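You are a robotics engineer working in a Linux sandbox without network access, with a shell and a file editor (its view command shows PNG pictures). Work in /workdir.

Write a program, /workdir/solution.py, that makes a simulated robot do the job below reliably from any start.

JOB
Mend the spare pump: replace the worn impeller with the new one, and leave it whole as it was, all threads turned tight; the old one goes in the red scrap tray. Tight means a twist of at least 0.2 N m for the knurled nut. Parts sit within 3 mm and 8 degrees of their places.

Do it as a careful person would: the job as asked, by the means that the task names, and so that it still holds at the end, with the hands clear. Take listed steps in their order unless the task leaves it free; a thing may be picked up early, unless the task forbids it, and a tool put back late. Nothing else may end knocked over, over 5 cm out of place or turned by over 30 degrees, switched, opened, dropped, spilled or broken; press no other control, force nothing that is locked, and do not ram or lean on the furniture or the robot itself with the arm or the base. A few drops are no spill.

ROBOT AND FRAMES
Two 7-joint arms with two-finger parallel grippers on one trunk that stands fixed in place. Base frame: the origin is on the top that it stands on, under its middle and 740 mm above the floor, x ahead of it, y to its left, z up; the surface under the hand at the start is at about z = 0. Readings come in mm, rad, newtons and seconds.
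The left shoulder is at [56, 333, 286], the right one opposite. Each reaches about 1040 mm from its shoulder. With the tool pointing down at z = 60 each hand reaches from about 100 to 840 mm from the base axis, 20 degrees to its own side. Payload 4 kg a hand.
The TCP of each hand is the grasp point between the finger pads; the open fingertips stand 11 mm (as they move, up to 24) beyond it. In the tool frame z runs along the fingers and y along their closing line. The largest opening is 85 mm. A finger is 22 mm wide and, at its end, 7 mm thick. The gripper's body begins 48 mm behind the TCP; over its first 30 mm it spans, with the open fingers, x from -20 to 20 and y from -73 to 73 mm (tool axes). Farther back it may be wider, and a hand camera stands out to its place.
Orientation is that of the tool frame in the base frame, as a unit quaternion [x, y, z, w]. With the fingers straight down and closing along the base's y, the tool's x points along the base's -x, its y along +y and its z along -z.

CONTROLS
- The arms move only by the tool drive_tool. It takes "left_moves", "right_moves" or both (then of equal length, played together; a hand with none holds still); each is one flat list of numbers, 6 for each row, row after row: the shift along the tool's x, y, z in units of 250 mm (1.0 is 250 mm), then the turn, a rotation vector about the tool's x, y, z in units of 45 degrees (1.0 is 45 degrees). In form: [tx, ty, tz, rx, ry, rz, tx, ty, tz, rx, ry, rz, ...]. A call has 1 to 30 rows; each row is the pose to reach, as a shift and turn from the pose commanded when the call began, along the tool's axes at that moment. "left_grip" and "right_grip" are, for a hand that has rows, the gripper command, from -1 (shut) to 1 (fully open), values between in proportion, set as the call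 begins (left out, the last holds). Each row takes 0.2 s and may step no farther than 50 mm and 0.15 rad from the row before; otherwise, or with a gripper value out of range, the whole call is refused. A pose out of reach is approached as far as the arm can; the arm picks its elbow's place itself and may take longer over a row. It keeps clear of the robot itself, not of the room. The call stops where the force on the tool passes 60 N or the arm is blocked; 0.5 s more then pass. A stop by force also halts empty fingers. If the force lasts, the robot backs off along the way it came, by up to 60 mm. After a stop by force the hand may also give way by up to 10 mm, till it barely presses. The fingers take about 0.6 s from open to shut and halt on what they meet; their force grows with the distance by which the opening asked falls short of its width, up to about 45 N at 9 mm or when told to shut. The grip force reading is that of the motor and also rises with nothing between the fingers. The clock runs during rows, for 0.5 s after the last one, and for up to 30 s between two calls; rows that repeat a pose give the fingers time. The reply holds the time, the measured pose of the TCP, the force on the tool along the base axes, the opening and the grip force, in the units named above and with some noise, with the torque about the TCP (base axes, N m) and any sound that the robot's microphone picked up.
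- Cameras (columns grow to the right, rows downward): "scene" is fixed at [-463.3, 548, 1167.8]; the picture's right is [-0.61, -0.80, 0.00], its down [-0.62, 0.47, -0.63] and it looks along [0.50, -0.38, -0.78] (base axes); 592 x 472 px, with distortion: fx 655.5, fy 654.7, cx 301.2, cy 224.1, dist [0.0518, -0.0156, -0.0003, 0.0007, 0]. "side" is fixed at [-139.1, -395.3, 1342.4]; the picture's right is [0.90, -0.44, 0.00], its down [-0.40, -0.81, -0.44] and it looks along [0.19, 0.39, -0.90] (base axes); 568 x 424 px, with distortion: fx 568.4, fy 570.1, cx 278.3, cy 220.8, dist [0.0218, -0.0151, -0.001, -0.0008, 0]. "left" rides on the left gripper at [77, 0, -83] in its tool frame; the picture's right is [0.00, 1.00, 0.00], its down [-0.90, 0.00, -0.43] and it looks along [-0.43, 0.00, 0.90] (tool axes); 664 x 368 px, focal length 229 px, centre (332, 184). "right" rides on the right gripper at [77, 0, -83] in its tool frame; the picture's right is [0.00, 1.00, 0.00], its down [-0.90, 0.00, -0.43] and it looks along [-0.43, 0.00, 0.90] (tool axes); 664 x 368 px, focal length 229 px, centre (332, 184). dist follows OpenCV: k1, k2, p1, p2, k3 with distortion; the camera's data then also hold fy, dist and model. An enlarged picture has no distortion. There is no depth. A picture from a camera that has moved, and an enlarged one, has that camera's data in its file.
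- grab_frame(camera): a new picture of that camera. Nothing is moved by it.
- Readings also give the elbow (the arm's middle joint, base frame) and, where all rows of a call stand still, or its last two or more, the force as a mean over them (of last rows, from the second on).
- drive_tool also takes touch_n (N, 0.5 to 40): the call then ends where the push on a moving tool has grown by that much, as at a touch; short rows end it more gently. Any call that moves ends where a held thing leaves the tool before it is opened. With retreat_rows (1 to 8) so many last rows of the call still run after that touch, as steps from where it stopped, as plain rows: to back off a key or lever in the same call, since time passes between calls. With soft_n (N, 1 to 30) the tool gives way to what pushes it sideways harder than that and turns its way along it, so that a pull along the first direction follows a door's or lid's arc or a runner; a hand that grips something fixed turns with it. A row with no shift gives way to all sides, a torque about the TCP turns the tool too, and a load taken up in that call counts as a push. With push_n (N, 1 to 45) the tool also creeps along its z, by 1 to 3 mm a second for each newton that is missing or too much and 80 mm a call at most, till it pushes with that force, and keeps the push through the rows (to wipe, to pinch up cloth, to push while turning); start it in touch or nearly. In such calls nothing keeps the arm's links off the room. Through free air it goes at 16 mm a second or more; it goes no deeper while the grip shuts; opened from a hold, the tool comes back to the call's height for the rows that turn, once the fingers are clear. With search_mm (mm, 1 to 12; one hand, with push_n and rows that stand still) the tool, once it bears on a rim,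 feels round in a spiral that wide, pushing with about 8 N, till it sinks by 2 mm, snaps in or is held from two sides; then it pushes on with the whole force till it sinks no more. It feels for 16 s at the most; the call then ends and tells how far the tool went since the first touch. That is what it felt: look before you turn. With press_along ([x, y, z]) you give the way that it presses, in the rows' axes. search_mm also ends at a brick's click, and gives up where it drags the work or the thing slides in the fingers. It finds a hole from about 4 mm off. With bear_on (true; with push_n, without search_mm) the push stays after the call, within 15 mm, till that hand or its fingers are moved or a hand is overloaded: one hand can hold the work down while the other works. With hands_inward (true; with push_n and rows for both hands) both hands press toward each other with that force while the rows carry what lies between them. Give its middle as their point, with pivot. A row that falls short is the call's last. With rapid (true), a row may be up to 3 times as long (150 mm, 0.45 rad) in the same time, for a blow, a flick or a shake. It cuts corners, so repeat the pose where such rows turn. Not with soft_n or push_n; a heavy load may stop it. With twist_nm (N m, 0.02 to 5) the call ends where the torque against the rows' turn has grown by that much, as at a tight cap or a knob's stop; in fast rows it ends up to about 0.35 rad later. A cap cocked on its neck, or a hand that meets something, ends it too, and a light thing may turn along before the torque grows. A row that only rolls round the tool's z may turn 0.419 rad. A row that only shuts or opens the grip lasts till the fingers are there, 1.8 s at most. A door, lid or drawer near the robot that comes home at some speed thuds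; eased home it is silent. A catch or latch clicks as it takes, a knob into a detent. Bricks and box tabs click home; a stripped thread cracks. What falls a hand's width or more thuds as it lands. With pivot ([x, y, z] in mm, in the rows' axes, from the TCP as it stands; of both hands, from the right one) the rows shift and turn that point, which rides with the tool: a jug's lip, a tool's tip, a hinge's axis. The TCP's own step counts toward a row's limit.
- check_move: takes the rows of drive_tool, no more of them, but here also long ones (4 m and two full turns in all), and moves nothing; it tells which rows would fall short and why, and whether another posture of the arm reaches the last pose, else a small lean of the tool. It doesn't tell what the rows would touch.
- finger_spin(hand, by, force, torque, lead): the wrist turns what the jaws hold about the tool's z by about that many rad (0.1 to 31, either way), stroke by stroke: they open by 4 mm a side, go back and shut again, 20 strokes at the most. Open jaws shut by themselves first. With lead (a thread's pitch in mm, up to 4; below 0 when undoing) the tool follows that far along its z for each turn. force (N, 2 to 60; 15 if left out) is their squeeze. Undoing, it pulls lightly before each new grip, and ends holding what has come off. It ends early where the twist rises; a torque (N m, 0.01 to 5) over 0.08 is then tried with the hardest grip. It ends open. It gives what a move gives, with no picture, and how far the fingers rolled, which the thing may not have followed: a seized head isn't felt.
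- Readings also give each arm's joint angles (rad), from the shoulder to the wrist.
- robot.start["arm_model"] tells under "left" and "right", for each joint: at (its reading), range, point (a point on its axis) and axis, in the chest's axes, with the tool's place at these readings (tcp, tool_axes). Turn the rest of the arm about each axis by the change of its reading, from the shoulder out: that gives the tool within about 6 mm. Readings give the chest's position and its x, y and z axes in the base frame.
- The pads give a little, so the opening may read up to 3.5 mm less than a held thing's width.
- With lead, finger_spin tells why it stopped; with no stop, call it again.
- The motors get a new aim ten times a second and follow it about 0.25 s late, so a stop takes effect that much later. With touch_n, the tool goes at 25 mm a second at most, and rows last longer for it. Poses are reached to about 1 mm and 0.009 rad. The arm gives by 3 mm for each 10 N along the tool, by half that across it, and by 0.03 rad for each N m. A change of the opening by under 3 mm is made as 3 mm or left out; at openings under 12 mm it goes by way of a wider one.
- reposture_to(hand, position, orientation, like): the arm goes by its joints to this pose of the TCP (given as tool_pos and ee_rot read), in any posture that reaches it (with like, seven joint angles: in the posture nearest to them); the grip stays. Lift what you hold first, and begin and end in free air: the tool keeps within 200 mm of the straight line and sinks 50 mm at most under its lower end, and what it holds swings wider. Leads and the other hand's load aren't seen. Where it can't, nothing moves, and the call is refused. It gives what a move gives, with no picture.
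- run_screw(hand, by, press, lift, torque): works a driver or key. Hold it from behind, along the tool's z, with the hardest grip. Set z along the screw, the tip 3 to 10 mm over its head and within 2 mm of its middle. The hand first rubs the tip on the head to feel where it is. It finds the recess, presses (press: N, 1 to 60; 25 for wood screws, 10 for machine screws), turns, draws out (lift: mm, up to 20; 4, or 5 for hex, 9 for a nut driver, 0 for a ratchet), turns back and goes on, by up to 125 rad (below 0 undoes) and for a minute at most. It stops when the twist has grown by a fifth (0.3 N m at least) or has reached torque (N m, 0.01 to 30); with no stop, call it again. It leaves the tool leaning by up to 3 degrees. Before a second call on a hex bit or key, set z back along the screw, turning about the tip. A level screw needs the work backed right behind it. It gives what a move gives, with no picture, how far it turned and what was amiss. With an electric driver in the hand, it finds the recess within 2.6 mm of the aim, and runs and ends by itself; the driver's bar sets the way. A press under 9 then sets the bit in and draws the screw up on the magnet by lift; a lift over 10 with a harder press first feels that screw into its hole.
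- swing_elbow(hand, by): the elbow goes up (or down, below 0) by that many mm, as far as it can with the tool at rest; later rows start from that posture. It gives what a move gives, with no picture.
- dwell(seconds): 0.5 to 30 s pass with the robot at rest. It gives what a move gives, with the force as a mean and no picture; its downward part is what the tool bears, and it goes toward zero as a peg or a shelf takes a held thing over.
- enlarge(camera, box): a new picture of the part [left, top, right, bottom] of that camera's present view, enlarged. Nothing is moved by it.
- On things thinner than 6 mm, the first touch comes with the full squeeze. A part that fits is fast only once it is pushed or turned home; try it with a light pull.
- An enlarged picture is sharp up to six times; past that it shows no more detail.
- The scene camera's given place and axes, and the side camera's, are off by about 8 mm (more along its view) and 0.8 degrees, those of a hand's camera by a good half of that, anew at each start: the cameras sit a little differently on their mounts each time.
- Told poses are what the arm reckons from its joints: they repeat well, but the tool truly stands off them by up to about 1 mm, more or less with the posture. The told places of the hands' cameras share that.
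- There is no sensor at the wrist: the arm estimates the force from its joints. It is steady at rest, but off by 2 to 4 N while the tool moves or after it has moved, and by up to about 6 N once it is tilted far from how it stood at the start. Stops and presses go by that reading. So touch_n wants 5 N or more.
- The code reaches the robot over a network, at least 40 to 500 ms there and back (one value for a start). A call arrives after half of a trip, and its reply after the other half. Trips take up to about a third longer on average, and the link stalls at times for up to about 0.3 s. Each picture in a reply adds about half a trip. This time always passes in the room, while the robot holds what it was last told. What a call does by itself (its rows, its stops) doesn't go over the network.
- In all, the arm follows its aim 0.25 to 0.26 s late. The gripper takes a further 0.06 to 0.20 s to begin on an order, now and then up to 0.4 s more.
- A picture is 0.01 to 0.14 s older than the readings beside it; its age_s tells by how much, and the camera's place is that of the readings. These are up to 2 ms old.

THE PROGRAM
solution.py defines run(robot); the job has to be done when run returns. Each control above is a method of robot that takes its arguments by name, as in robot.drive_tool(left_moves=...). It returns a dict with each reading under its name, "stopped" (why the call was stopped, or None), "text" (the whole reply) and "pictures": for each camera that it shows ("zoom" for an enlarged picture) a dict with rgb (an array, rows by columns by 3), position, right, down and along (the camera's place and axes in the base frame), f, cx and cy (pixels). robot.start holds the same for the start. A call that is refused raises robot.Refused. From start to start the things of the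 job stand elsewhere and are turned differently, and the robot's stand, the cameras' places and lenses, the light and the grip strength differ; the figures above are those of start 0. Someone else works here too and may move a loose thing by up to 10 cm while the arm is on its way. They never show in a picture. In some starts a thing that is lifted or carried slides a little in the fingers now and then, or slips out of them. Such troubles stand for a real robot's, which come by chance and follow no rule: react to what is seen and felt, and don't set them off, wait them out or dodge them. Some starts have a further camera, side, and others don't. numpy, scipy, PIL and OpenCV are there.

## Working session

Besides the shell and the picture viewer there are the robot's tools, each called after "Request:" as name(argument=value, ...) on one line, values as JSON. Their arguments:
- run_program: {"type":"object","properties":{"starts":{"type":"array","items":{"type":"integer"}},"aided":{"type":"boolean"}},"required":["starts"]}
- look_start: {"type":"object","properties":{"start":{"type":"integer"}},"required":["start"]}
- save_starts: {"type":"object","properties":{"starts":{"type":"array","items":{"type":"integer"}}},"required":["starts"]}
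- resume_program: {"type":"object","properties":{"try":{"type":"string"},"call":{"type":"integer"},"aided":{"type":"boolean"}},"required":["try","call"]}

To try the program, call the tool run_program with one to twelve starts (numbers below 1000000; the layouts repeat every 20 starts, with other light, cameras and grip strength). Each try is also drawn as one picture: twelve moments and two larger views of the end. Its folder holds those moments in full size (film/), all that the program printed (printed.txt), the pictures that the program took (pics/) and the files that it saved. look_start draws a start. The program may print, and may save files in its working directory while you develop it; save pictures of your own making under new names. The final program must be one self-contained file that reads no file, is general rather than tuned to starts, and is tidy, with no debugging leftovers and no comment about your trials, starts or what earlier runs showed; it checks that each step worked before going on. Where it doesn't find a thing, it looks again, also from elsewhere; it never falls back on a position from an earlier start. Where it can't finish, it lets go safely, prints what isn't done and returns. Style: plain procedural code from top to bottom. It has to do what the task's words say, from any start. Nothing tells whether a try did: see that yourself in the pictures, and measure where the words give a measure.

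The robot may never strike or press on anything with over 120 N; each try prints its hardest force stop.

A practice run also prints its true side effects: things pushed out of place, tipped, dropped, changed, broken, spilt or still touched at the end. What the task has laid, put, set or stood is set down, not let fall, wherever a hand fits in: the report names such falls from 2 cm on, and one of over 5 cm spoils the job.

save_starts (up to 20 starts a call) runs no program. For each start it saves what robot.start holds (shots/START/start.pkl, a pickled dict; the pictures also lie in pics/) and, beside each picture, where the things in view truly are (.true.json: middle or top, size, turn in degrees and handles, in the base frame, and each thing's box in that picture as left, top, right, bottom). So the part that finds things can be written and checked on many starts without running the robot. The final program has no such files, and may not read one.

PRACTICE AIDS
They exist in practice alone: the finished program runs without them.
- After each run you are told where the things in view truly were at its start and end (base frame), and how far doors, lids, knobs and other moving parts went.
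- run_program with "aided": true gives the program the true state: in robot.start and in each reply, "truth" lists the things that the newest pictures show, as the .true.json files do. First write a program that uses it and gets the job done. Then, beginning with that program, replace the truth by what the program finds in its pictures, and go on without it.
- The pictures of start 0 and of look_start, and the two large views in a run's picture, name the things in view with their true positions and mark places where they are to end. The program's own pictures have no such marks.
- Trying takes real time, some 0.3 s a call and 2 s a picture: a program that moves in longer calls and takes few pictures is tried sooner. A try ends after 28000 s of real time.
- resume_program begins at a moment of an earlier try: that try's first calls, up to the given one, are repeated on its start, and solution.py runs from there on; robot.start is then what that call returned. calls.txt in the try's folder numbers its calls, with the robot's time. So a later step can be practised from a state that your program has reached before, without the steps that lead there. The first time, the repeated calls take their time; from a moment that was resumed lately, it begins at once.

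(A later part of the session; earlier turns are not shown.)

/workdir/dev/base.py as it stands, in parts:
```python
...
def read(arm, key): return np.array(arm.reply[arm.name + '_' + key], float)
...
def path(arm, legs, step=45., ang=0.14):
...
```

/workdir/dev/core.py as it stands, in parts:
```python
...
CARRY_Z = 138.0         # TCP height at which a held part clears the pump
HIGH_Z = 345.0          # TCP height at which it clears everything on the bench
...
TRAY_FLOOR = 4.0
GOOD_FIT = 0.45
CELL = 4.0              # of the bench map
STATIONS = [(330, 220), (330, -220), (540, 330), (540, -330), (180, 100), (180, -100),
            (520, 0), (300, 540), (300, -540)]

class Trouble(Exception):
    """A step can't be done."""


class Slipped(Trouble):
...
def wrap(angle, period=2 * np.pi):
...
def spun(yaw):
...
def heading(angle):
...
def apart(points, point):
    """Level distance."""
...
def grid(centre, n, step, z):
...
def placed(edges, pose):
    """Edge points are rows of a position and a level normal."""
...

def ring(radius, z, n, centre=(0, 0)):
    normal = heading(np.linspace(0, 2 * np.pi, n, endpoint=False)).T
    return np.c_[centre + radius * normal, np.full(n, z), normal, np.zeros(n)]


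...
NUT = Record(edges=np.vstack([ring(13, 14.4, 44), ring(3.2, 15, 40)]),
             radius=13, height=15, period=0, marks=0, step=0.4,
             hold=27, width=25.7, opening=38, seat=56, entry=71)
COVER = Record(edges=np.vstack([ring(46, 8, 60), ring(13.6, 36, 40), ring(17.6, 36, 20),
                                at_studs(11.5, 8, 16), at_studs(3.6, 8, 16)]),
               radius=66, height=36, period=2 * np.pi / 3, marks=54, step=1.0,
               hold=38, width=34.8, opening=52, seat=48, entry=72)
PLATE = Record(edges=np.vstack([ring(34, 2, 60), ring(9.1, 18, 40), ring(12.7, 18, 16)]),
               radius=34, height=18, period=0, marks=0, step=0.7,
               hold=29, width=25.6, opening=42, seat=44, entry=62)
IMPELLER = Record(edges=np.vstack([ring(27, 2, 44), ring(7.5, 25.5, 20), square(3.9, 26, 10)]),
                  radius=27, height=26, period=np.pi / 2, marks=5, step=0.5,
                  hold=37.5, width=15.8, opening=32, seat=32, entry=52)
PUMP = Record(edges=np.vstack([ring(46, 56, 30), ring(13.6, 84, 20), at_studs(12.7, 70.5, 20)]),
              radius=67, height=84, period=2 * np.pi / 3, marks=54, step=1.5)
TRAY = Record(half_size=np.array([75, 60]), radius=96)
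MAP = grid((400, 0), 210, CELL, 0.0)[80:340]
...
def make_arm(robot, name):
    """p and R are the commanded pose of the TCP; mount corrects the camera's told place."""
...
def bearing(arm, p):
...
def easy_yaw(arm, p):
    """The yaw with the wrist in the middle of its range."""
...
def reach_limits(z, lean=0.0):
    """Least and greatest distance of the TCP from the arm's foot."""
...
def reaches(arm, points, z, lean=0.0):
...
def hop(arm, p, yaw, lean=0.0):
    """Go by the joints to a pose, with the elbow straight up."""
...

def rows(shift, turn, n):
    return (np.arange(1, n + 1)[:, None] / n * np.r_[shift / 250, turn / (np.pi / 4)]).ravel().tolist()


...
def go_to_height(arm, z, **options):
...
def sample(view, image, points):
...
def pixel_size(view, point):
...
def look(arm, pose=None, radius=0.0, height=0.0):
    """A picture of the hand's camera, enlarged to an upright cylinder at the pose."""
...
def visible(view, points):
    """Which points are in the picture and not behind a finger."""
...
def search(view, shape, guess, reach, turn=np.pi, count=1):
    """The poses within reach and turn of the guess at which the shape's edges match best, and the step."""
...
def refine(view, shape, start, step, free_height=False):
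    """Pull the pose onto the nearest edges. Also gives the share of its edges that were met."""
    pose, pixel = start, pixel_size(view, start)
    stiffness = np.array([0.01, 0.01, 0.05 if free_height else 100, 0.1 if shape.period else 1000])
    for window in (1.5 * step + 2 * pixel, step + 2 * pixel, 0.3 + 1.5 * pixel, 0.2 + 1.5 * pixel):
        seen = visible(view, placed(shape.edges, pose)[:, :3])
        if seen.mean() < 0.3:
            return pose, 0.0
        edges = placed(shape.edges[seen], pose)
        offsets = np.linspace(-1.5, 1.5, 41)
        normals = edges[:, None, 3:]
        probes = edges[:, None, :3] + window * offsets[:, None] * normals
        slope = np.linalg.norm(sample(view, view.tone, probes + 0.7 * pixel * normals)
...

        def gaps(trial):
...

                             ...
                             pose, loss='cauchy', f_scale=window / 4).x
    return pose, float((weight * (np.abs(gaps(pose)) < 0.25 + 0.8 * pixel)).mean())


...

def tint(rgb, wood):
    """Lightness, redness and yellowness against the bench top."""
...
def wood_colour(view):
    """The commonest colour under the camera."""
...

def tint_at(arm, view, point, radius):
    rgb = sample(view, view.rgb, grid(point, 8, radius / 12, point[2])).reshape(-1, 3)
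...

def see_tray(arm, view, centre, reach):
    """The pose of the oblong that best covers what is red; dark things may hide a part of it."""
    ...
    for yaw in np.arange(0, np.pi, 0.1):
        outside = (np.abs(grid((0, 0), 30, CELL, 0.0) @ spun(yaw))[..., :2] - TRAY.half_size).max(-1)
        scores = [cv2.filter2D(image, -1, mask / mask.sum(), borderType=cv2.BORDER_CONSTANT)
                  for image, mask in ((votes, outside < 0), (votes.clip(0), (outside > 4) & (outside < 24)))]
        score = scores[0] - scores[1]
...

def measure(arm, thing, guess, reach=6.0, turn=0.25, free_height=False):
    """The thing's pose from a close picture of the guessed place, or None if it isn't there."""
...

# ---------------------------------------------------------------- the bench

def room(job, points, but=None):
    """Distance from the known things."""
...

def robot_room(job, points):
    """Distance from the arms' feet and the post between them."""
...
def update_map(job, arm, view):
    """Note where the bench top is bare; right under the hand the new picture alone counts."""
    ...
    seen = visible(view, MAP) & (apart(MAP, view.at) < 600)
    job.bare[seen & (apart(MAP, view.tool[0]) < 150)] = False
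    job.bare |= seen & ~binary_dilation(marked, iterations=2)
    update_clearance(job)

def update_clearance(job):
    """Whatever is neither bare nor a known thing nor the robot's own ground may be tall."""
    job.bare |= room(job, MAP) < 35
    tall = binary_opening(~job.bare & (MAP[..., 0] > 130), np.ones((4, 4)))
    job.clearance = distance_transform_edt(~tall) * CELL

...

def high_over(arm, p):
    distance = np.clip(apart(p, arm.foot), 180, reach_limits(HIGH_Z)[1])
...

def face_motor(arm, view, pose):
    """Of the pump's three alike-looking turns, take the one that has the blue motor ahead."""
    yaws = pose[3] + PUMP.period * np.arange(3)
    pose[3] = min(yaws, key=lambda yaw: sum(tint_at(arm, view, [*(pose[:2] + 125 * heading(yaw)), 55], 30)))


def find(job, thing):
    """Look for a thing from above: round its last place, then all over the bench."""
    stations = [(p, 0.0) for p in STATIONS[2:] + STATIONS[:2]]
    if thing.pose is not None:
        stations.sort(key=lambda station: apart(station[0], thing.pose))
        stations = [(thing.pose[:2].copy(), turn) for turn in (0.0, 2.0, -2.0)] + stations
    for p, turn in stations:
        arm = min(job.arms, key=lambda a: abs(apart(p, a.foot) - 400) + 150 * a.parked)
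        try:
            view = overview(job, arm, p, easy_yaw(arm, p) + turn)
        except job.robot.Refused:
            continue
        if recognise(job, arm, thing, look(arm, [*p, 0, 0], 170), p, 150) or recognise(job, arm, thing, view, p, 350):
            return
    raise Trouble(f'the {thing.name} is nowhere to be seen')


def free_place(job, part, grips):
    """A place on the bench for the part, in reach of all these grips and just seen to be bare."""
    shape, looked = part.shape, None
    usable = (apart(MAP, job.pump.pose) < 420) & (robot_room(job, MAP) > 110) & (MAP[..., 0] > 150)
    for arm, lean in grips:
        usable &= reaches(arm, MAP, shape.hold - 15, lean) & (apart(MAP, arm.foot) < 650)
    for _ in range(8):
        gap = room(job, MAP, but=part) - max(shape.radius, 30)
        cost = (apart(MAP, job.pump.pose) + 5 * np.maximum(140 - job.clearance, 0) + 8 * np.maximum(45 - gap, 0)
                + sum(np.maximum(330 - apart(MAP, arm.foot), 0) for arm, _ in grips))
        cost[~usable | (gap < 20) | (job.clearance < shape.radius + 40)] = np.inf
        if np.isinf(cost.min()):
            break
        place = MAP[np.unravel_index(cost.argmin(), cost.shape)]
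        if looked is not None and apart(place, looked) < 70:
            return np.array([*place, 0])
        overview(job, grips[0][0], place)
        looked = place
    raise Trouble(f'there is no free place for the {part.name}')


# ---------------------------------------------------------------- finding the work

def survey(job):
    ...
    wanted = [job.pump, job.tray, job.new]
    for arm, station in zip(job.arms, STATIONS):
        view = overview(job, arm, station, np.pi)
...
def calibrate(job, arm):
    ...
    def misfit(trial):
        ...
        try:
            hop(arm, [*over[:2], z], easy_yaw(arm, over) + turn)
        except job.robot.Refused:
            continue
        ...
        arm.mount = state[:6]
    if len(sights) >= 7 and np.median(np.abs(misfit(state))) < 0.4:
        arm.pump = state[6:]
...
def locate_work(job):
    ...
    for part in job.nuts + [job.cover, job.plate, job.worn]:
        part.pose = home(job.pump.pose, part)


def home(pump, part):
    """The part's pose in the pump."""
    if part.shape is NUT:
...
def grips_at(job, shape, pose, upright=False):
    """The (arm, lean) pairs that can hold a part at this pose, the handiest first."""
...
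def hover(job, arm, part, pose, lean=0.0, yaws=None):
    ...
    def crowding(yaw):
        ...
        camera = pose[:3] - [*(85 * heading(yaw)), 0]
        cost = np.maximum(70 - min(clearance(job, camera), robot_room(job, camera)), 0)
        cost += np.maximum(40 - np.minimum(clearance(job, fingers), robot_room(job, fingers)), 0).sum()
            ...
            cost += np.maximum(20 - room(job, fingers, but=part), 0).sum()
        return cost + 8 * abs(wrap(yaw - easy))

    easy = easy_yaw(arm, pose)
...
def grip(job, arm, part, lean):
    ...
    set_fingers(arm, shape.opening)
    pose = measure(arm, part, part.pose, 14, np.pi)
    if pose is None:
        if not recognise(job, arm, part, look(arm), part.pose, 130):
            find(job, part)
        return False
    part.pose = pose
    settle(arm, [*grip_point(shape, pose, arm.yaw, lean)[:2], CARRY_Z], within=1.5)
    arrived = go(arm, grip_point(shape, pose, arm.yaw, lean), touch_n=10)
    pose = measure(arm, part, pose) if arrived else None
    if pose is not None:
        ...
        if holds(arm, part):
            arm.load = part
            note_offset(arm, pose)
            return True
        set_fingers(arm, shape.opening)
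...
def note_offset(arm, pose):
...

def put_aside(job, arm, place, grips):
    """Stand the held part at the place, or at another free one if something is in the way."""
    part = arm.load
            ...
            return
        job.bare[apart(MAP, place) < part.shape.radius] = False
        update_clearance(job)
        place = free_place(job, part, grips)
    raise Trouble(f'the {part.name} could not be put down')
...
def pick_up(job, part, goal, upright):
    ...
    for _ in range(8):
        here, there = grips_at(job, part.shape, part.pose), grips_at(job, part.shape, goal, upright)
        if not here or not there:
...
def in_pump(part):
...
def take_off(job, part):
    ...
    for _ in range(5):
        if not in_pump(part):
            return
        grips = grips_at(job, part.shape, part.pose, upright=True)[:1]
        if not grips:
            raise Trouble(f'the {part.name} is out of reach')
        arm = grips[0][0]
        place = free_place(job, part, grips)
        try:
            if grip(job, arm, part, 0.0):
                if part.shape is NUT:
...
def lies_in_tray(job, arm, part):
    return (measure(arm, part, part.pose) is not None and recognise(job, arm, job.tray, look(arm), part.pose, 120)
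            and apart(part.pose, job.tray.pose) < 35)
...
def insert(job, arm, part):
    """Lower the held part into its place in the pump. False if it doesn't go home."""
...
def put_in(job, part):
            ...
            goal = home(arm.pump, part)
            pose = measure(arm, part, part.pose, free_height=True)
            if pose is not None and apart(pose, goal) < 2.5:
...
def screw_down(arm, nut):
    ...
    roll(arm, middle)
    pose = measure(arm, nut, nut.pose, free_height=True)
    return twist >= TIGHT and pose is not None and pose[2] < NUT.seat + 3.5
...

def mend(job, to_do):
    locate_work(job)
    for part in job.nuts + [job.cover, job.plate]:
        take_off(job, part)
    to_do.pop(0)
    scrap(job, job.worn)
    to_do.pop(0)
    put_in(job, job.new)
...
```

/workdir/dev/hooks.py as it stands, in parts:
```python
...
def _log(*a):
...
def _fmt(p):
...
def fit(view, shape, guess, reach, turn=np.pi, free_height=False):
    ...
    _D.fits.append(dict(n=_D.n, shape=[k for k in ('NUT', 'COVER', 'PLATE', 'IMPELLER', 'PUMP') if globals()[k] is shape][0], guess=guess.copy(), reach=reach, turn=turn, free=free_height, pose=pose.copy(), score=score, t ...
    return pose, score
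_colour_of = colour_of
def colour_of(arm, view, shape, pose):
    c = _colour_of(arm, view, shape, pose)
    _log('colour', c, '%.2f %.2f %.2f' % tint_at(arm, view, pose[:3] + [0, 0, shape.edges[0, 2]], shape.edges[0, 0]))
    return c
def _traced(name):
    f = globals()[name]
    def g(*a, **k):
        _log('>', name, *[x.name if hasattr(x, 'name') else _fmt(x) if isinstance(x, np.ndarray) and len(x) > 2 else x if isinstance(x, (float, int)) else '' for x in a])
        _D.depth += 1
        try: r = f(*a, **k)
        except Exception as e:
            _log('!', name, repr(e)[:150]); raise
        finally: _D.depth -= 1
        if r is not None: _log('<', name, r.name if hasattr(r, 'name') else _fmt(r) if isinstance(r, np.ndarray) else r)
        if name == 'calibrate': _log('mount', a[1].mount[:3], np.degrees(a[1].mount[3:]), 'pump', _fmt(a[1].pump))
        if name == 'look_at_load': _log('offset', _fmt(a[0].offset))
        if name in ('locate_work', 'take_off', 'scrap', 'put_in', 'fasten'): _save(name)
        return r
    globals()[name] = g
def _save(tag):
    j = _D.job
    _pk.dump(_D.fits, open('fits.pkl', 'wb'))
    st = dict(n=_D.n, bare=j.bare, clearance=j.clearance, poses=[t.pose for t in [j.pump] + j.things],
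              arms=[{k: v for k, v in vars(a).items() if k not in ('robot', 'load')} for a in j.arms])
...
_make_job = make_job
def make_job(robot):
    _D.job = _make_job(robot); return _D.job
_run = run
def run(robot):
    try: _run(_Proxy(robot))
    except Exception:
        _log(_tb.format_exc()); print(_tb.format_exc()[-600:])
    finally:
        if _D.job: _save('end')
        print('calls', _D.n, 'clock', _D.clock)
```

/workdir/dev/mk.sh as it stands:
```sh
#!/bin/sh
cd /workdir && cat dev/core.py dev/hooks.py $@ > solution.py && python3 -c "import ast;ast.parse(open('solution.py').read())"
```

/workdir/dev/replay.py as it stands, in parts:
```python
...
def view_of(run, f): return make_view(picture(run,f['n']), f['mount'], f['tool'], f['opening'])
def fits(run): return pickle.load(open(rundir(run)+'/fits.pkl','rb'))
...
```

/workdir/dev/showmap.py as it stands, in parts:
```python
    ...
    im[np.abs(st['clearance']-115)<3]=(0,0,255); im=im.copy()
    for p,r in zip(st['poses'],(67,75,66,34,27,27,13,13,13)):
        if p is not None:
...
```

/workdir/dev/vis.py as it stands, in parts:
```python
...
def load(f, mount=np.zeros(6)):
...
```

View /workdir/view/s.png

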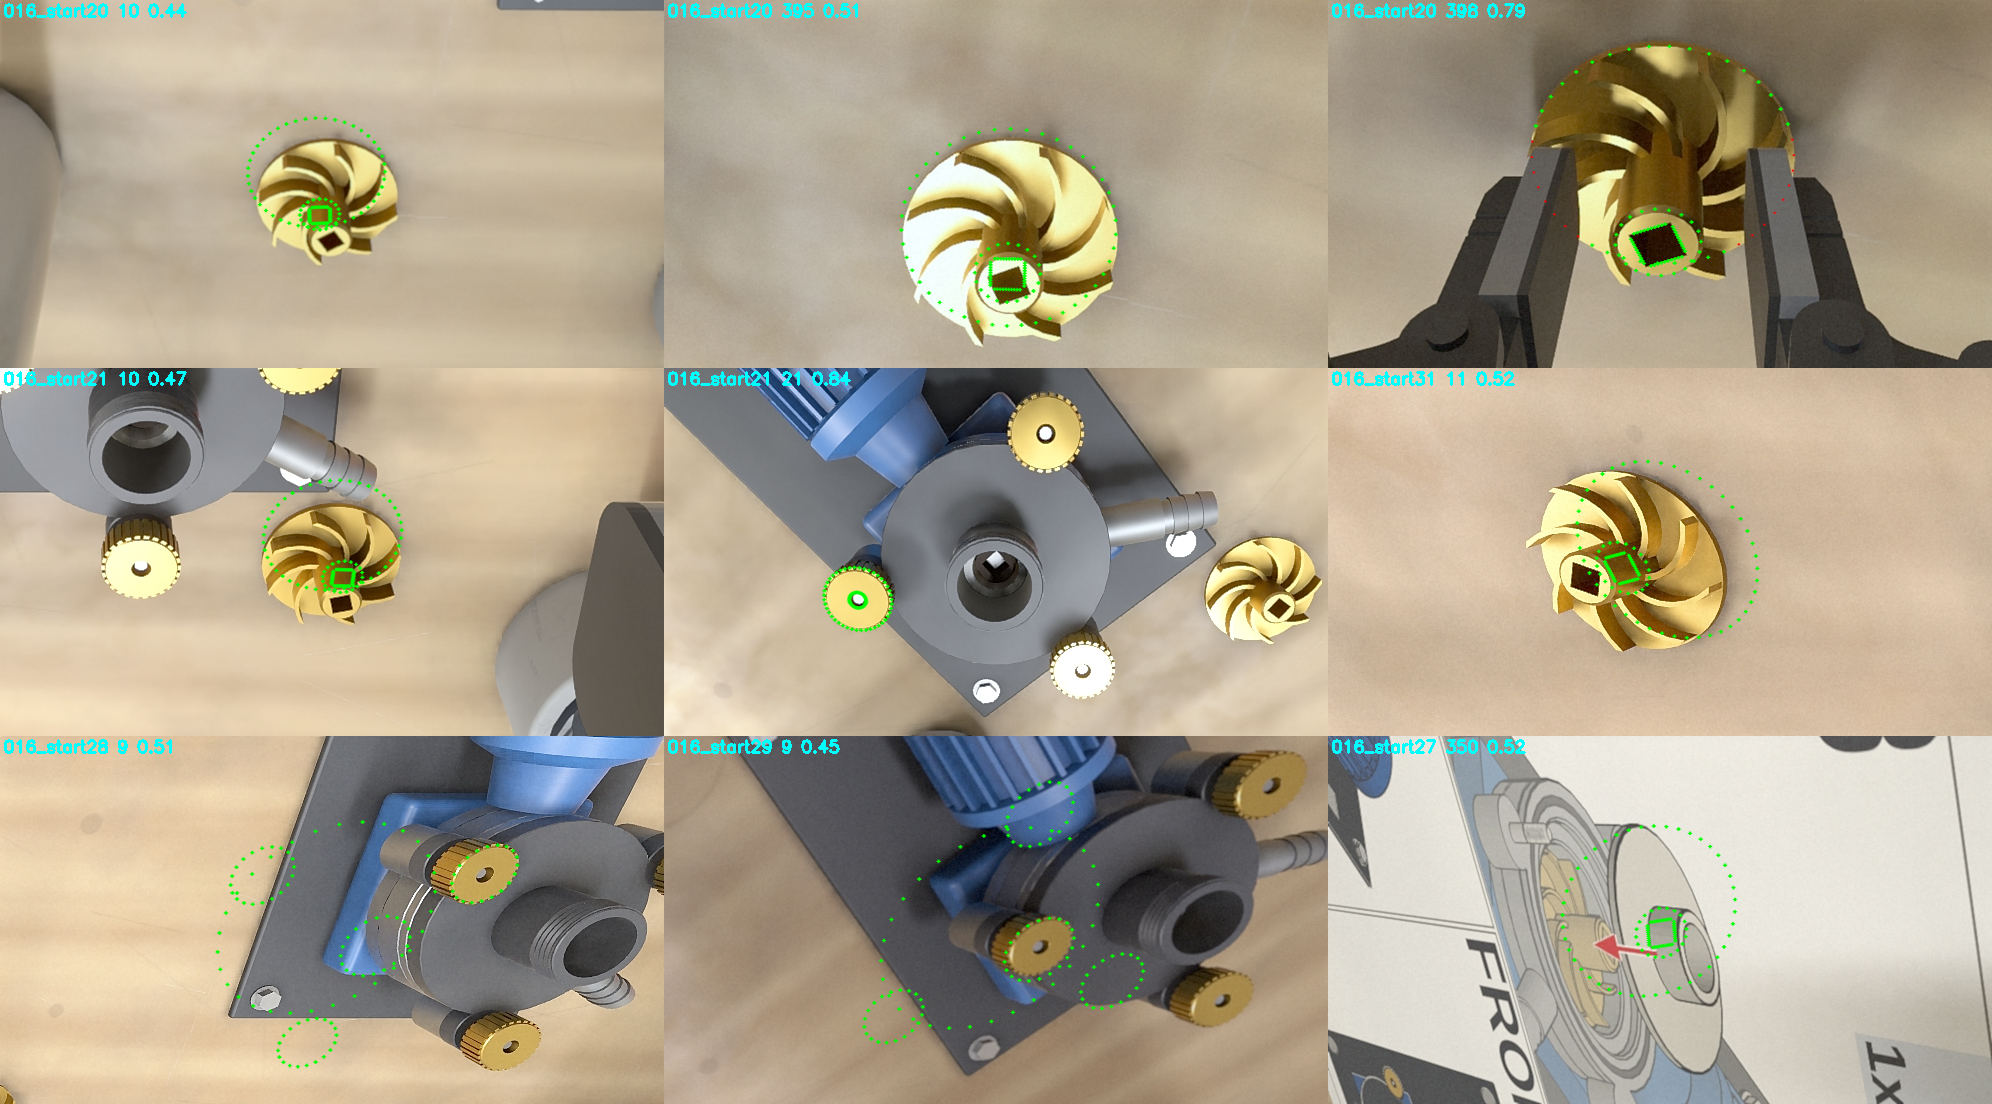

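```bash
cd /workdir && cp dev/core.py dev/core_v2.py && python3 - <<'EOF'
s=open('dev/core.py').read()
def rep(a,b,n=1):
    global s
    assert s.count(a)==n,(s.count(a),a)
    s=s.replace(a,b)
def between(a,b,new):
    global s
    i=s.index(a); j=s.index(b,i); s=s[:i]+new+s[j:]

between('GOOD_FIT = 0.45','class Trouble','''GOOD_FIT = 0.35         # edge agreement that confirms a thing at its expected place
SURE_FIT = 0.55         # and that tells it from other things anywhere
FAR_LIMIT = 320.0       # beyond this, from the pump along its motor, the bench's back wall is near
CELL = 4.0              # of the bench map
FIRST_STATIONS = [(330, 220), (330, -220), (250, 0), (230, 380), (230, -380)]


''')
rep('''def ring(radius''','''def relative(points, pose):
    """Points in the axes of a pose."""
    return (np.asarray(points)[..., :2] - pose[:2]) @ spun(pose[3])[:2, :2]


def ring(radius''')

# --- motion
rep('''def rows(shift, turn, n):''','''def in_reach(arm, p, z):
    """The point nearest to p at this height that the upright hand can go to."""
    least, most = reach_limits(z)
    distance = np.clip(apart(p, arm.foot), max(least + 5, 180), most)
    return np.array([*(arm.foot + distance * heading(bearing(arm, p))), z])


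def way_points(arm, p, yaw, n):
    """Positions and yaws that divide the straight way to a pose into n parts."""
    turns = np.linspace(wrap(arm.yaw - easy_yaw(arm, arm.p)), wrap(yaw - easy_yaw(arm, p)), n + 1)
    points = [in_reach(arm, q, q[2]) for q in np.linspace(arm.p, p[:3], n + 1)]
    return [(q, easy_yaw(arm, q) + turn) for q, turn in zip(points, turns)][1:-1]


def glide(arm, p, yaw, lean=0.0):
    """Go to a pose in short hops, since a long one would swing out in an arc."""
    for q, turn in way_points(arm, p, yaw, int(abs(bearing(arm, p) - bearing(arm, arm.p)) / 0.6) + 1):
        hop(arm, q, turn, lean)
    hop(arm, p, yaw, lean)


def rows(shift, turn, n):''')

# --- fitting
rep('''    """Pull the pose onto the nearest edges. Also gives the share of its edges that were met."""''','''    """Pull the pose onto the nearest edges."""''')
rep('''            return pose, 0.0
''','''            break
''')
between('''    return pose, float((weight''','def tint(','''    return pose


def agreement(view, shape, pose):
    """How well the picture's edges run along the shape's: 1 at best, about 0 by chance."""
    edges = placed(shape.edges, pose)
    edges = edges[visible(view, edges[:, :3])][:, None]
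    if len(edges) < 0.3 * len(shape.edges):
        return 0.0
    step = max(shape.step, pixel_size(view, pose))
    tone = cv2.GaussianBlur(view.tone, (0, 0), 0.6 * step / pixel_size(view, pose))
    at, normal = edges[..., :3], edges[..., 3:]
    across, along = (((sample(view, tone, at + step * way) - sample(view, tone, at - step * way)) ** 2).mean((1, 2))
                     for way in (normal, np.cross(normal, [0, 0, 1])))
    return ((across - along) / (across + along + 0.016)).mean()


def fit(view, shape, guess, reach, turn=np.pi, free_height=False):
    (pose,), step = search(view, shape, guess, reach, turn)
    pose = refine(view, shape, pose, step, free_height)
    return pose, agreement(view, shape, pose)


''')
between('def tint_at(','def see_tray','''def tints_round(arm, view, point, radius):
    return tint(sample(view, cv2.blur(view.rgb, (3, 3)), grid(point, 8, radius / 12, point[2])), arm.wood)


def is_brass(arm, view, pose):
    return np.percentile(tints_round(arm, view, pose[:3] + [0, 0, 6], IMPELLER.radius)[2], 70) > 0.28


''')
between('def measure(','# ---------------------------------------------------------------- the bench','''def measure(arm, shape, guess, reach=6.0, turn=0.25, free_height=False):
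    """The shape's pose from a close picture of the guessed place, or None if it isn't there."""
    view = look(arm, guess, shape.radius + reach, shape.height)
    pose, score = fit(view, shape, guess, reach, turn, free_height)
    return pose if score > GOOD_FIT else None


''')

# --- bench
between('def room(','def robot_room','''def room(job, points, but=None, kept=False):
    """Distance from the known things, and perhaps from the places kept for them."""
    gaps = [apart(points, pose) - thing.shape.radius for thing in job.things if thing is not but
            for pose in (thing.pose, thing.place if kept else None) if pose is not None]
    if job.pump.pose is not None and but is not job.pump:
        outside = np.abs(relative(points, job.pump.pose) - [60, 0]) - [130, 68]
        gaps.append(np.linalg.norm(outside.clip(0), axis=-1))
    return np.min(gaps + [np.full(points.shape[:-1], 1000.0)], axis=0)


def near_wall(job, points):
    return job.pump.pose is not None and relative(points, job.pump.pose)[..., 0] > FAR_LIMIT


''')
rep('''    job.bare[seen & (apart(MAP, view.tool[0]) < 150)] = False
''','''    job.bare[seen & (apart(MAP, view.tool[0]) < 150)] = False
    job.checked |= apart(MAP, view.tool[0]) < 80
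''')
rep('''    tall = binary_opening(~job.bare & (MAP[..., 0] > 130), np.ones((4, 4)))
''','''    tall = binary_opening(~job.bare & (MAP[..., 0] > 130), np.ones((4, 4)))
''')
between('def high_over(','def face_motor','''def hand_room(job, p, yaw):
    """How far the gripper and its camera stay from tall things."""
    return min(clearance(job, p) - 75, clearance(job, p[:2] - 77 * heading(yaw)) - 35)


def travel(job, arm, p, yaw=None, lean=0.0):
    """Go to a pose at carrying height or above, over the top of whatever is in the way."""
    p, yaw = np.array(p), easy_yaw(arm, p) if yaw is None else yaw
    if near_wall(job, p):
        raise Trouble('the place is too near the wall')
    for other in job.arms:
        if other is not arm and not other.parked:
            park(job, other)
    if arm.p[2] < CARRY_Z - 5:
        go_to_height(arm, CARRY_Z)
    ends = [hand_room(job, *end) - 8 for end in ((arm.p, arm.yaw), (p, yaw)) if end[0][2] < HIGH_Z - 20]
    if any(hand_room(job, q, turn) < max(min([5] + ends), -30)
           for q, turn in way_points(arm, p, yaw, 30) if q[2] < HIGH_Z - 20):
        if arm.p[2] < HIGH_Z - 5:
            hop(arm, in_reach(arm, arm.p, HIGH_Z), arm.yaw, arm.lean)
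        if p[2] < HIGH_Z - 5:
            glide(arm, in_reach(arm, p, HIGH_Z), yaw, lean)
    glide(arm, p, yaw, lean)


def park(job, arm):
    """Put the hand high up at its own side."""
    if arm.p[2] < CARRY_Z - 5:
        go_to_height(arm, CARRY_Z)
    if arm.p[2] < HIGH_Z - 5:
        hop(arm, in_reach(arm, arm.p, HIGH_Z), arm.yaw, arm.lean)
    for angle in (bearing(arm, arm.p), arm.side * np.pi / 3):
        hop(arm, [*(arm.foot + 210 * heading(angle)), 470], angle + np.pi)
    arm.parked = True


def overview(job, arm, p, yaw=None):
    """Look down on a place from high up."""
    travel(job, arm, in_reach(arm, p, HIGH_Z), yaw)
    view = look(arm)
    if arm.wood is None:
        arm.wood = wood_colour(view)
    update_map(job, arm, view)
    return view


def recognise(job, arm, thing, view, centre, reach):
    """Try the likeliest places in a wide picture, each with a close one."""
    shape = thing.shape
    if thing is job.tray:
        pose = see_tray(arm, view, centre, reach)
        thing.pose = thing.pose if pose is None else pose
        return pose is not None
    yaw = 0.0 if thing.pose is None else thing.pose[3]
    guesses = search(view, shape, np.array([*centre[:2], 0, yaw]), reach, count=12)[0]
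    for guess in [guess for guess in guesses if room(job, guess, but=thing) > 0 and not near_wall(job, guess)][:3]:
        close = look(arm, guess, shape.radius + 20, shape.height)
        pose, score = fit(close, shape, guess, 20, free_height=arm.pump is None)
        if score < SURE_FIT or abs(pose[2]) > 25:
            continue
        if shape is not IMPELLER or is_brass(arm, close, pose) == (thing is job.new):
            thing.pose = np.array([*pose[:2], 0, pose[3]])
            if thing is job.pump:
                face_motor(arm, view, thing.pose)
            update_clearance(job)
            return True
    return False


''')
rep('''    pose[3] = min(yaws, key=lambda yaw: sum(tint_at(arm, view, [*(pose[:2] + 125 * heading(yaw)), 55], 30)))''',
'''    pose[3] = min(yaws, key=lambda yaw: np.sum(tints_round(arm, view, [*(pose[:2] + 125 * heading(yaw)), 55], 30)))''')
between('def find(','# ---------------------------------------------------------------- finding the work','''def find(job, thing):
    """Look for a thing from above: round its last place, then all over the bench."""
    places = FIRST_STATIONS
    if job.pump.pose is not None:
        places = [job.pump.pose[:2] + (spun(job.pump.pose[3]) @ [x, y, 0])[:2]
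                  for x in (100, -120) for y in (280, -280, 0, 480, -480)]
    stations = [(p, 0.0) for p in places]
    if thing.pose is not None:
        stations.sort(key=lambda station: apart(station[0], thing.pose))
        stations = [(thing.pose[:2].copy(), turn) for turn in (0.0, 2.0, -2.0)] + stations
    job.checked[:] = False
    for p, turn in stations:
        arm = min(job.arms, key=lambda a: abs(apart(p, a.foot) - 400) + 150 * a.parked)
        try:
            view = overview(job, arm, p, easy_yaw(arm, p) + turn)
        except job.robot.Refused:
            continue
        if recognise(job, arm, thing, look(arm, [*p, 0, 0], 170), p, 150) or recognise(job, arm, thing, view, p, 350):
            return
    raise Trouble(f'the {thing.name} is nowhere to be seen')


def free_place(job, part, grips):
    """A place on the bench for the part, in reach of all these grips and seen from above to be bare."""
    shape, pump = part.shape, job.pump.pose
    usable = (apart(MAP, pump) < 600) & (robot_room(job, MAP) > 100) & (MAP[..., 0] > 140) & ~near_wall(job, MAP)
    for arm, lean in grips:
        usable &= reaches(arm, MAP, shape.hold - 15, lean) & (apart(MAP, arm.foot) < 650)
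    for _ in range(10):
        gap = room(job, MAP, but=part, kept=True) - max(shape.radius, 30)
        way = np.min([clearance(job, pump[:3] + share * (MAP - pump[:3])) for share in np.linspace(0.2, 1, 9)], axis=0)
        cost = (apart(MAP, pump) + 3 * np.maximum(120 - job.clearance, 0) + 3 * np.maximum(95 - way, 0)
                + 6 * np.maximum(40 - gap, 0) + sum(np.maximum(300 - apart(MAP, arm.foot), 0) for arm, _ in grips))
        cost[~usable | (gap < 12) | (job.clearance < max(shape.radius + 15, 65))] = np.inf
        best = np.unravel_index(cost.argmin(), cost.shape)
        if np.isinf(cost[best]):
            break
        if job.checked[best]:
            return np.array([*MAP[best], 0])
        overview(job, grips[0][0], MAP[best])
        job.checked[best] = True
    raise Trouble(f'there is no free place for the {part.name}')


''')
rep('for arm, station in zip(job.arms, STATIONS):','for arm, station in zip(job.arms, FIRST_STATIONS):')
rep('''    if len(sights) >= 7 and np.median(np.abs(misfit(state))) < 0.4:''','''    if len(sights) >= 7 and np.percentile(np.abs(misfit(state)), 75) < 0.6:''')
rep('''            hop(arm, [*over[:2], z], easy_yaw(arm, over) + turn)
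''','''            hop(arm, [*over[:2], z], easy_yaw(arm, over) + turn)
''')
rep('''        part.pose = home(job.pump.pose, part)

''','''        part.pose = home(job.pump.pose, part)
    for part in [job.cover, job.plate] + job.nuts:
        part.place = free_place(job, part, grips_at(job, part.shape, part.pose, upright=True)[:1])

''')
rep('''        cost = np.maximum(70 - min(clearance(job, camera), robot_room(job, camera)), 0)''','''        cost = np.maximum(70 - min(clearance(job, camera), robot_room(job, camera)), 0)''')
rep('''        return cost + 8 * abs(wrap(yaw - easy))
''','''        return cost + 8 * abs(wrap(yaw - easy - 1.3 * part.misses))
''')
rep('''    pose = measure(arm, part, part.pose, 14, np.pi)
    if pose is None:
        if not recognise(job, arm, part, look(arm), part.pose, 130):
            find(job, part)
        return False
''','''    pose = measure(arm, shape, part.pose, 20, np.pi)
    part.misses += 1
    if pose is None:
        if not recognise(job, arm, part, look(arm), part.pose, 130) and not (in_pump(part) and part.misses < 4):
            find(job, part)
        return False
''')
rep('''    pose = measure(arm, part, pose) if arrived else None''','''    pose = measure(arm, shape, pose) if arrived else None''')
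rep('''            arm.load = part
            note_offset(arm, pose)
            return True''','''            arm.load, part.misses = part, 0
            note_offset(arm, pose)
            return True''')
rep('''        job.bare[apart(MAP, place) < part.shape.radius] = False
''','''        job.bare[apart(MAP, place) < part.shape.radius] = False
        job.checked[:] = False
''')
rep('''        here, there = grips_at(job, part.shape, part.pose), grips_at(job, part.shape, goal, upright)''',
    '''        here, there = grips_at(job, part.shape, part.pose, in_pump(part)), grips_at(job, part.shape, goal, upright)''')
rep('''        arm = grips[0][0]
        place = free_place(job, part, grips)
        try:''','''        arm = grips[0][0]
        if not reaches(arm, part.place, part.shape.hold - 15) or room(job, part.place, but=part) < part.shape.radius + 10:
            part.place = free_place(job, part, grips)
        try:''')
rep('''                put_aside(job, arm, place, grips)
        except Slipped:''','''                put_aside(job, arm, part.place, grips)
        except Slipped:''')
rep('''        if not in_pump(part):
            return
''','''        if not in_pump(part):
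            part.place = None
            return
''')
rep('(measure(arm, part, part.pose) is not None and','(measure(arm, part.shape, part.pose) is not None and')
rep('measure(arm, part, part.pose, free_height=True)','measure(arm, part.shape, part.pose, free_height=True)')
rep('measure(arm, nut, nut.pose, free_height=True)','measure(arm, NUT, nut.pose, free_height=True)')
rep('''        if not reaches(arm, part.place, part.shape.hold - 15) or room(job, part.place, but=part) < part.shape.radius + 10:
''','''        if (part.place is None or not reaches(arm, part.place, part.shape.hold - 15)
                or room(job, part.place, but=part) < part.shape.radius + 10):
''')
between('def make_job','def mend','''def make_job(robot):
    """A thing's place is the spot kept for it on the bench; misses counts failed grips in a row."""
    def thing(name, shape, stud=None):
        return Record(name=name, shape=shape, stud=stud, pose=None, place=None, misses=0)

    job = Record(robot=robot, arms=[make_arm(robot, name) for name in ('left', 'right')],
                 pump=thing('pump', PUMP), tray=thing('scrap tray', TRAY),
                 cover=thing('pump cover', COVER), plate=thing('wear plate', PLATE),
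                 worn=thing('worn impeller', IMPELLER), new=thing('new impeller', IMPELLER),
                 nuts=[thing('knurled nut', NUT, stud=k) for k in range(3)],
                 bare=np.zeros(MAP.shape[:2], bool), checked=np.zeros(MAP.shape[:2], bool),
                 clearance=np.zeros(MAP.shape[:2]))
    job.things = [job.tray, job.cover, job.plate, job.worn, job.new] + job.nuts
    return job


''')
open('dev/core.py','w').write(s)

h=open('dev/hooks.py').read()
i=h.index('_colour_of = colour_of'); j=h.index('def _traced')
h=h[:i]+'''_is_brass = is_brass
def is_brass(arm, view, pose):
    _log('yellow %.2f' % np.percentile(tints_round(arm, view, pose[:3] + [0, 0, 6], IMPELLER.radius)[2], 70))
    return _is_brass(arm, view, pose)
'''+h[j:]
h=h.replace("poses=[t.pose for t in [j.pump] + j.things],","checked=j.checked, poses=[t.pose for t in [j.pump] + j.things], places=[t.place for t in [j.pump] + j.things],")
open('dev/hooks.py','w').write(h)
m=open('dev/showmap.py').read()
m=m.replace("zip(st['poses'],(67,75,66,34,27,27,13,13,13))","zip(st['poses']+st.get('places',[]),(67,75,66,34,27,27,13,13,13)*2)")
open('dev/showmap.py','w').write(m)
EOF
cat > dev/t_brass.py <<'EOF'
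import sys; sys.path.insert(0,'/workdir/dev')
from replay import *
o=pickle.load(open('dev/scores.pkl','rb'))
res={}
for run in sorted(glob.glob('runs/01[56]_*')):
    ok={r['n'] for r in o if r['run']==run[5:] and r['shape']=='IMPELLER' and r['ok']}
    L=open(run+'/log.txt').read().split('\n')
    for f in fits(run):
        if f['shape']=='IMPELLER' and f['n'] in ok:
            last=[l for l in L if l[:4].strip().isdigit() and int(l.split()[0])<=f['n'] and 'impeller' in l and '>' in l[:22]][-1]
            y=np.percentile(tints_round(Record(wood=f['wood']),view_of(run,f),f['pose'][:3]+[0,0,6],27)[2],70)
            res.setdefault('worn' in last,[]).append(round(float(y),2))
for k in res: print('worn' if k else 'new',sorted(res[k]))
EOF
python3 dev/t_brass.py
```

```text
new [-0.01, 0.52, 0.57, 0.66, 0.7, 0.72, 0.72, 0.72, 0.77, 0.78, 0.78, 0.8, 0.8, 0.84, 0.86, 0.9, 0.92, 0.92, 0.93, 0.94, 0.95, 0.95, 0.96, 0.98, 1.06, 1.15, 1.16, 1.16]
worn [-0.13, -0.12, -0.12, -0.11, -0.11, -0.08, -0.08, -0.07, -0.07, -0.05, -0.02, -0.01, -0.01, -0.01, -0.01, -0.01, -0.0, -0.0, 1.41]
```

```bash
cd /workdir && python3 - <<'EOF'
s=open('dev/core.py').read()
def rep(a,b,n=1):
    global s
    assert s.count(a)==n,(s.count(a),a)
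    s=s.replace(a,b)
def between(a,b,new):
    global s
    i=s.index(a); j=s.index(b,i); s=s[:i]+new+s[j:]
rep('''              radius=67, height=84, period=2 * np.pi / 3, marks=54, step=1.5)
TRAY = Record(half_size=np.array([75, 60]), radius=96)''','''              radius=67, height=84, period=2 * np.pi / 3, marks=54, step=1.5,
              middle=(60, 0), half_size=(130, 68))
TRAY = Record(radius=96, middle=(0, 0), half_size=(75, 60))''')
between('def room(','def near_wall','''def outside(points, shape, pose):
    """Level distance from a thing's outline, below zero within it."""
    if shape is not PUMP and shape is not TRAY:
        return apart(points, pose) - shape.radius
    beyond = np.abs(relative(points, pose) - shape.middle) - shape.half_size
    return np.linalg.norm(beyond.clip(0), axis=-1) + beyond.max(-1).clip(None, 0)


def room(job, points, but=(), kept=False):
    """Distance from the known things, and perhaps from the places kept for them."""
    gaps = [outside(points, thing.shape, pose) for thing in job.things if not any(thing is other for other in but)
            for pose in (thing.pose, thing.place if kept else None) if pose is not None]
    return np.min(gaps + [np.full(points.shape[:-1], 1000.0)], axis=0)


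''')
s=s.replace('but=part','but=[part]')
rep('''    for guess in [guess for guess in guesses if room(job, guess, but=thing) > 0 and not near_wall(job, guess)][:3]:
''','''    guesses = [guess for guess in guesses if room(job, guess, but=[thing, job.tray]) > 0 and not near_wall(job, guess)]
    for guess in guesses[:3]:
''')
rep('''        outside = (np.abs(grid((0, 0), 30, CELL, 0.0) @ spun(yaw))[..., :2] - TRAY.half_size).max(-1)
''','''        gap = outside(grid((0, 0), 30, CELL, 0.0), TRAY, np.array([0, 0, 0, yaw]))
''')
rep('((votes, outside < 0), (votes.clip(0), (outside > 4) & (outside < 24)))','((votes, gap < 0), (votes.clip(0), (gap > 4) & (gap < 24)))')
rep('job.things = [job.tray,','job.things = [job.pump, job.tray,')
open('dev/core.py','w').write(s)
h=open('dev/hooks.py').read()
h=h.replace("[j.pump] + j.things","j.things")
open('dev/hooks.py','w').write(h)
open('dev/x_survey.py','w').write('''
def mend(job, to_do):
    locate_work(job)
    print('pump', [_fmt(a.pump) for a in job.arms], 'tray', _fmt(job.tray.pose), 'new', _fmt(job.new.pose))
    print([t.place[:2].astype(int).tolist() for t in job.things if t.place is not None])
    to_do.clear()
''')
EOF
dev/mk.sh dev/x_survey.py
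```

```text
(no output)
```

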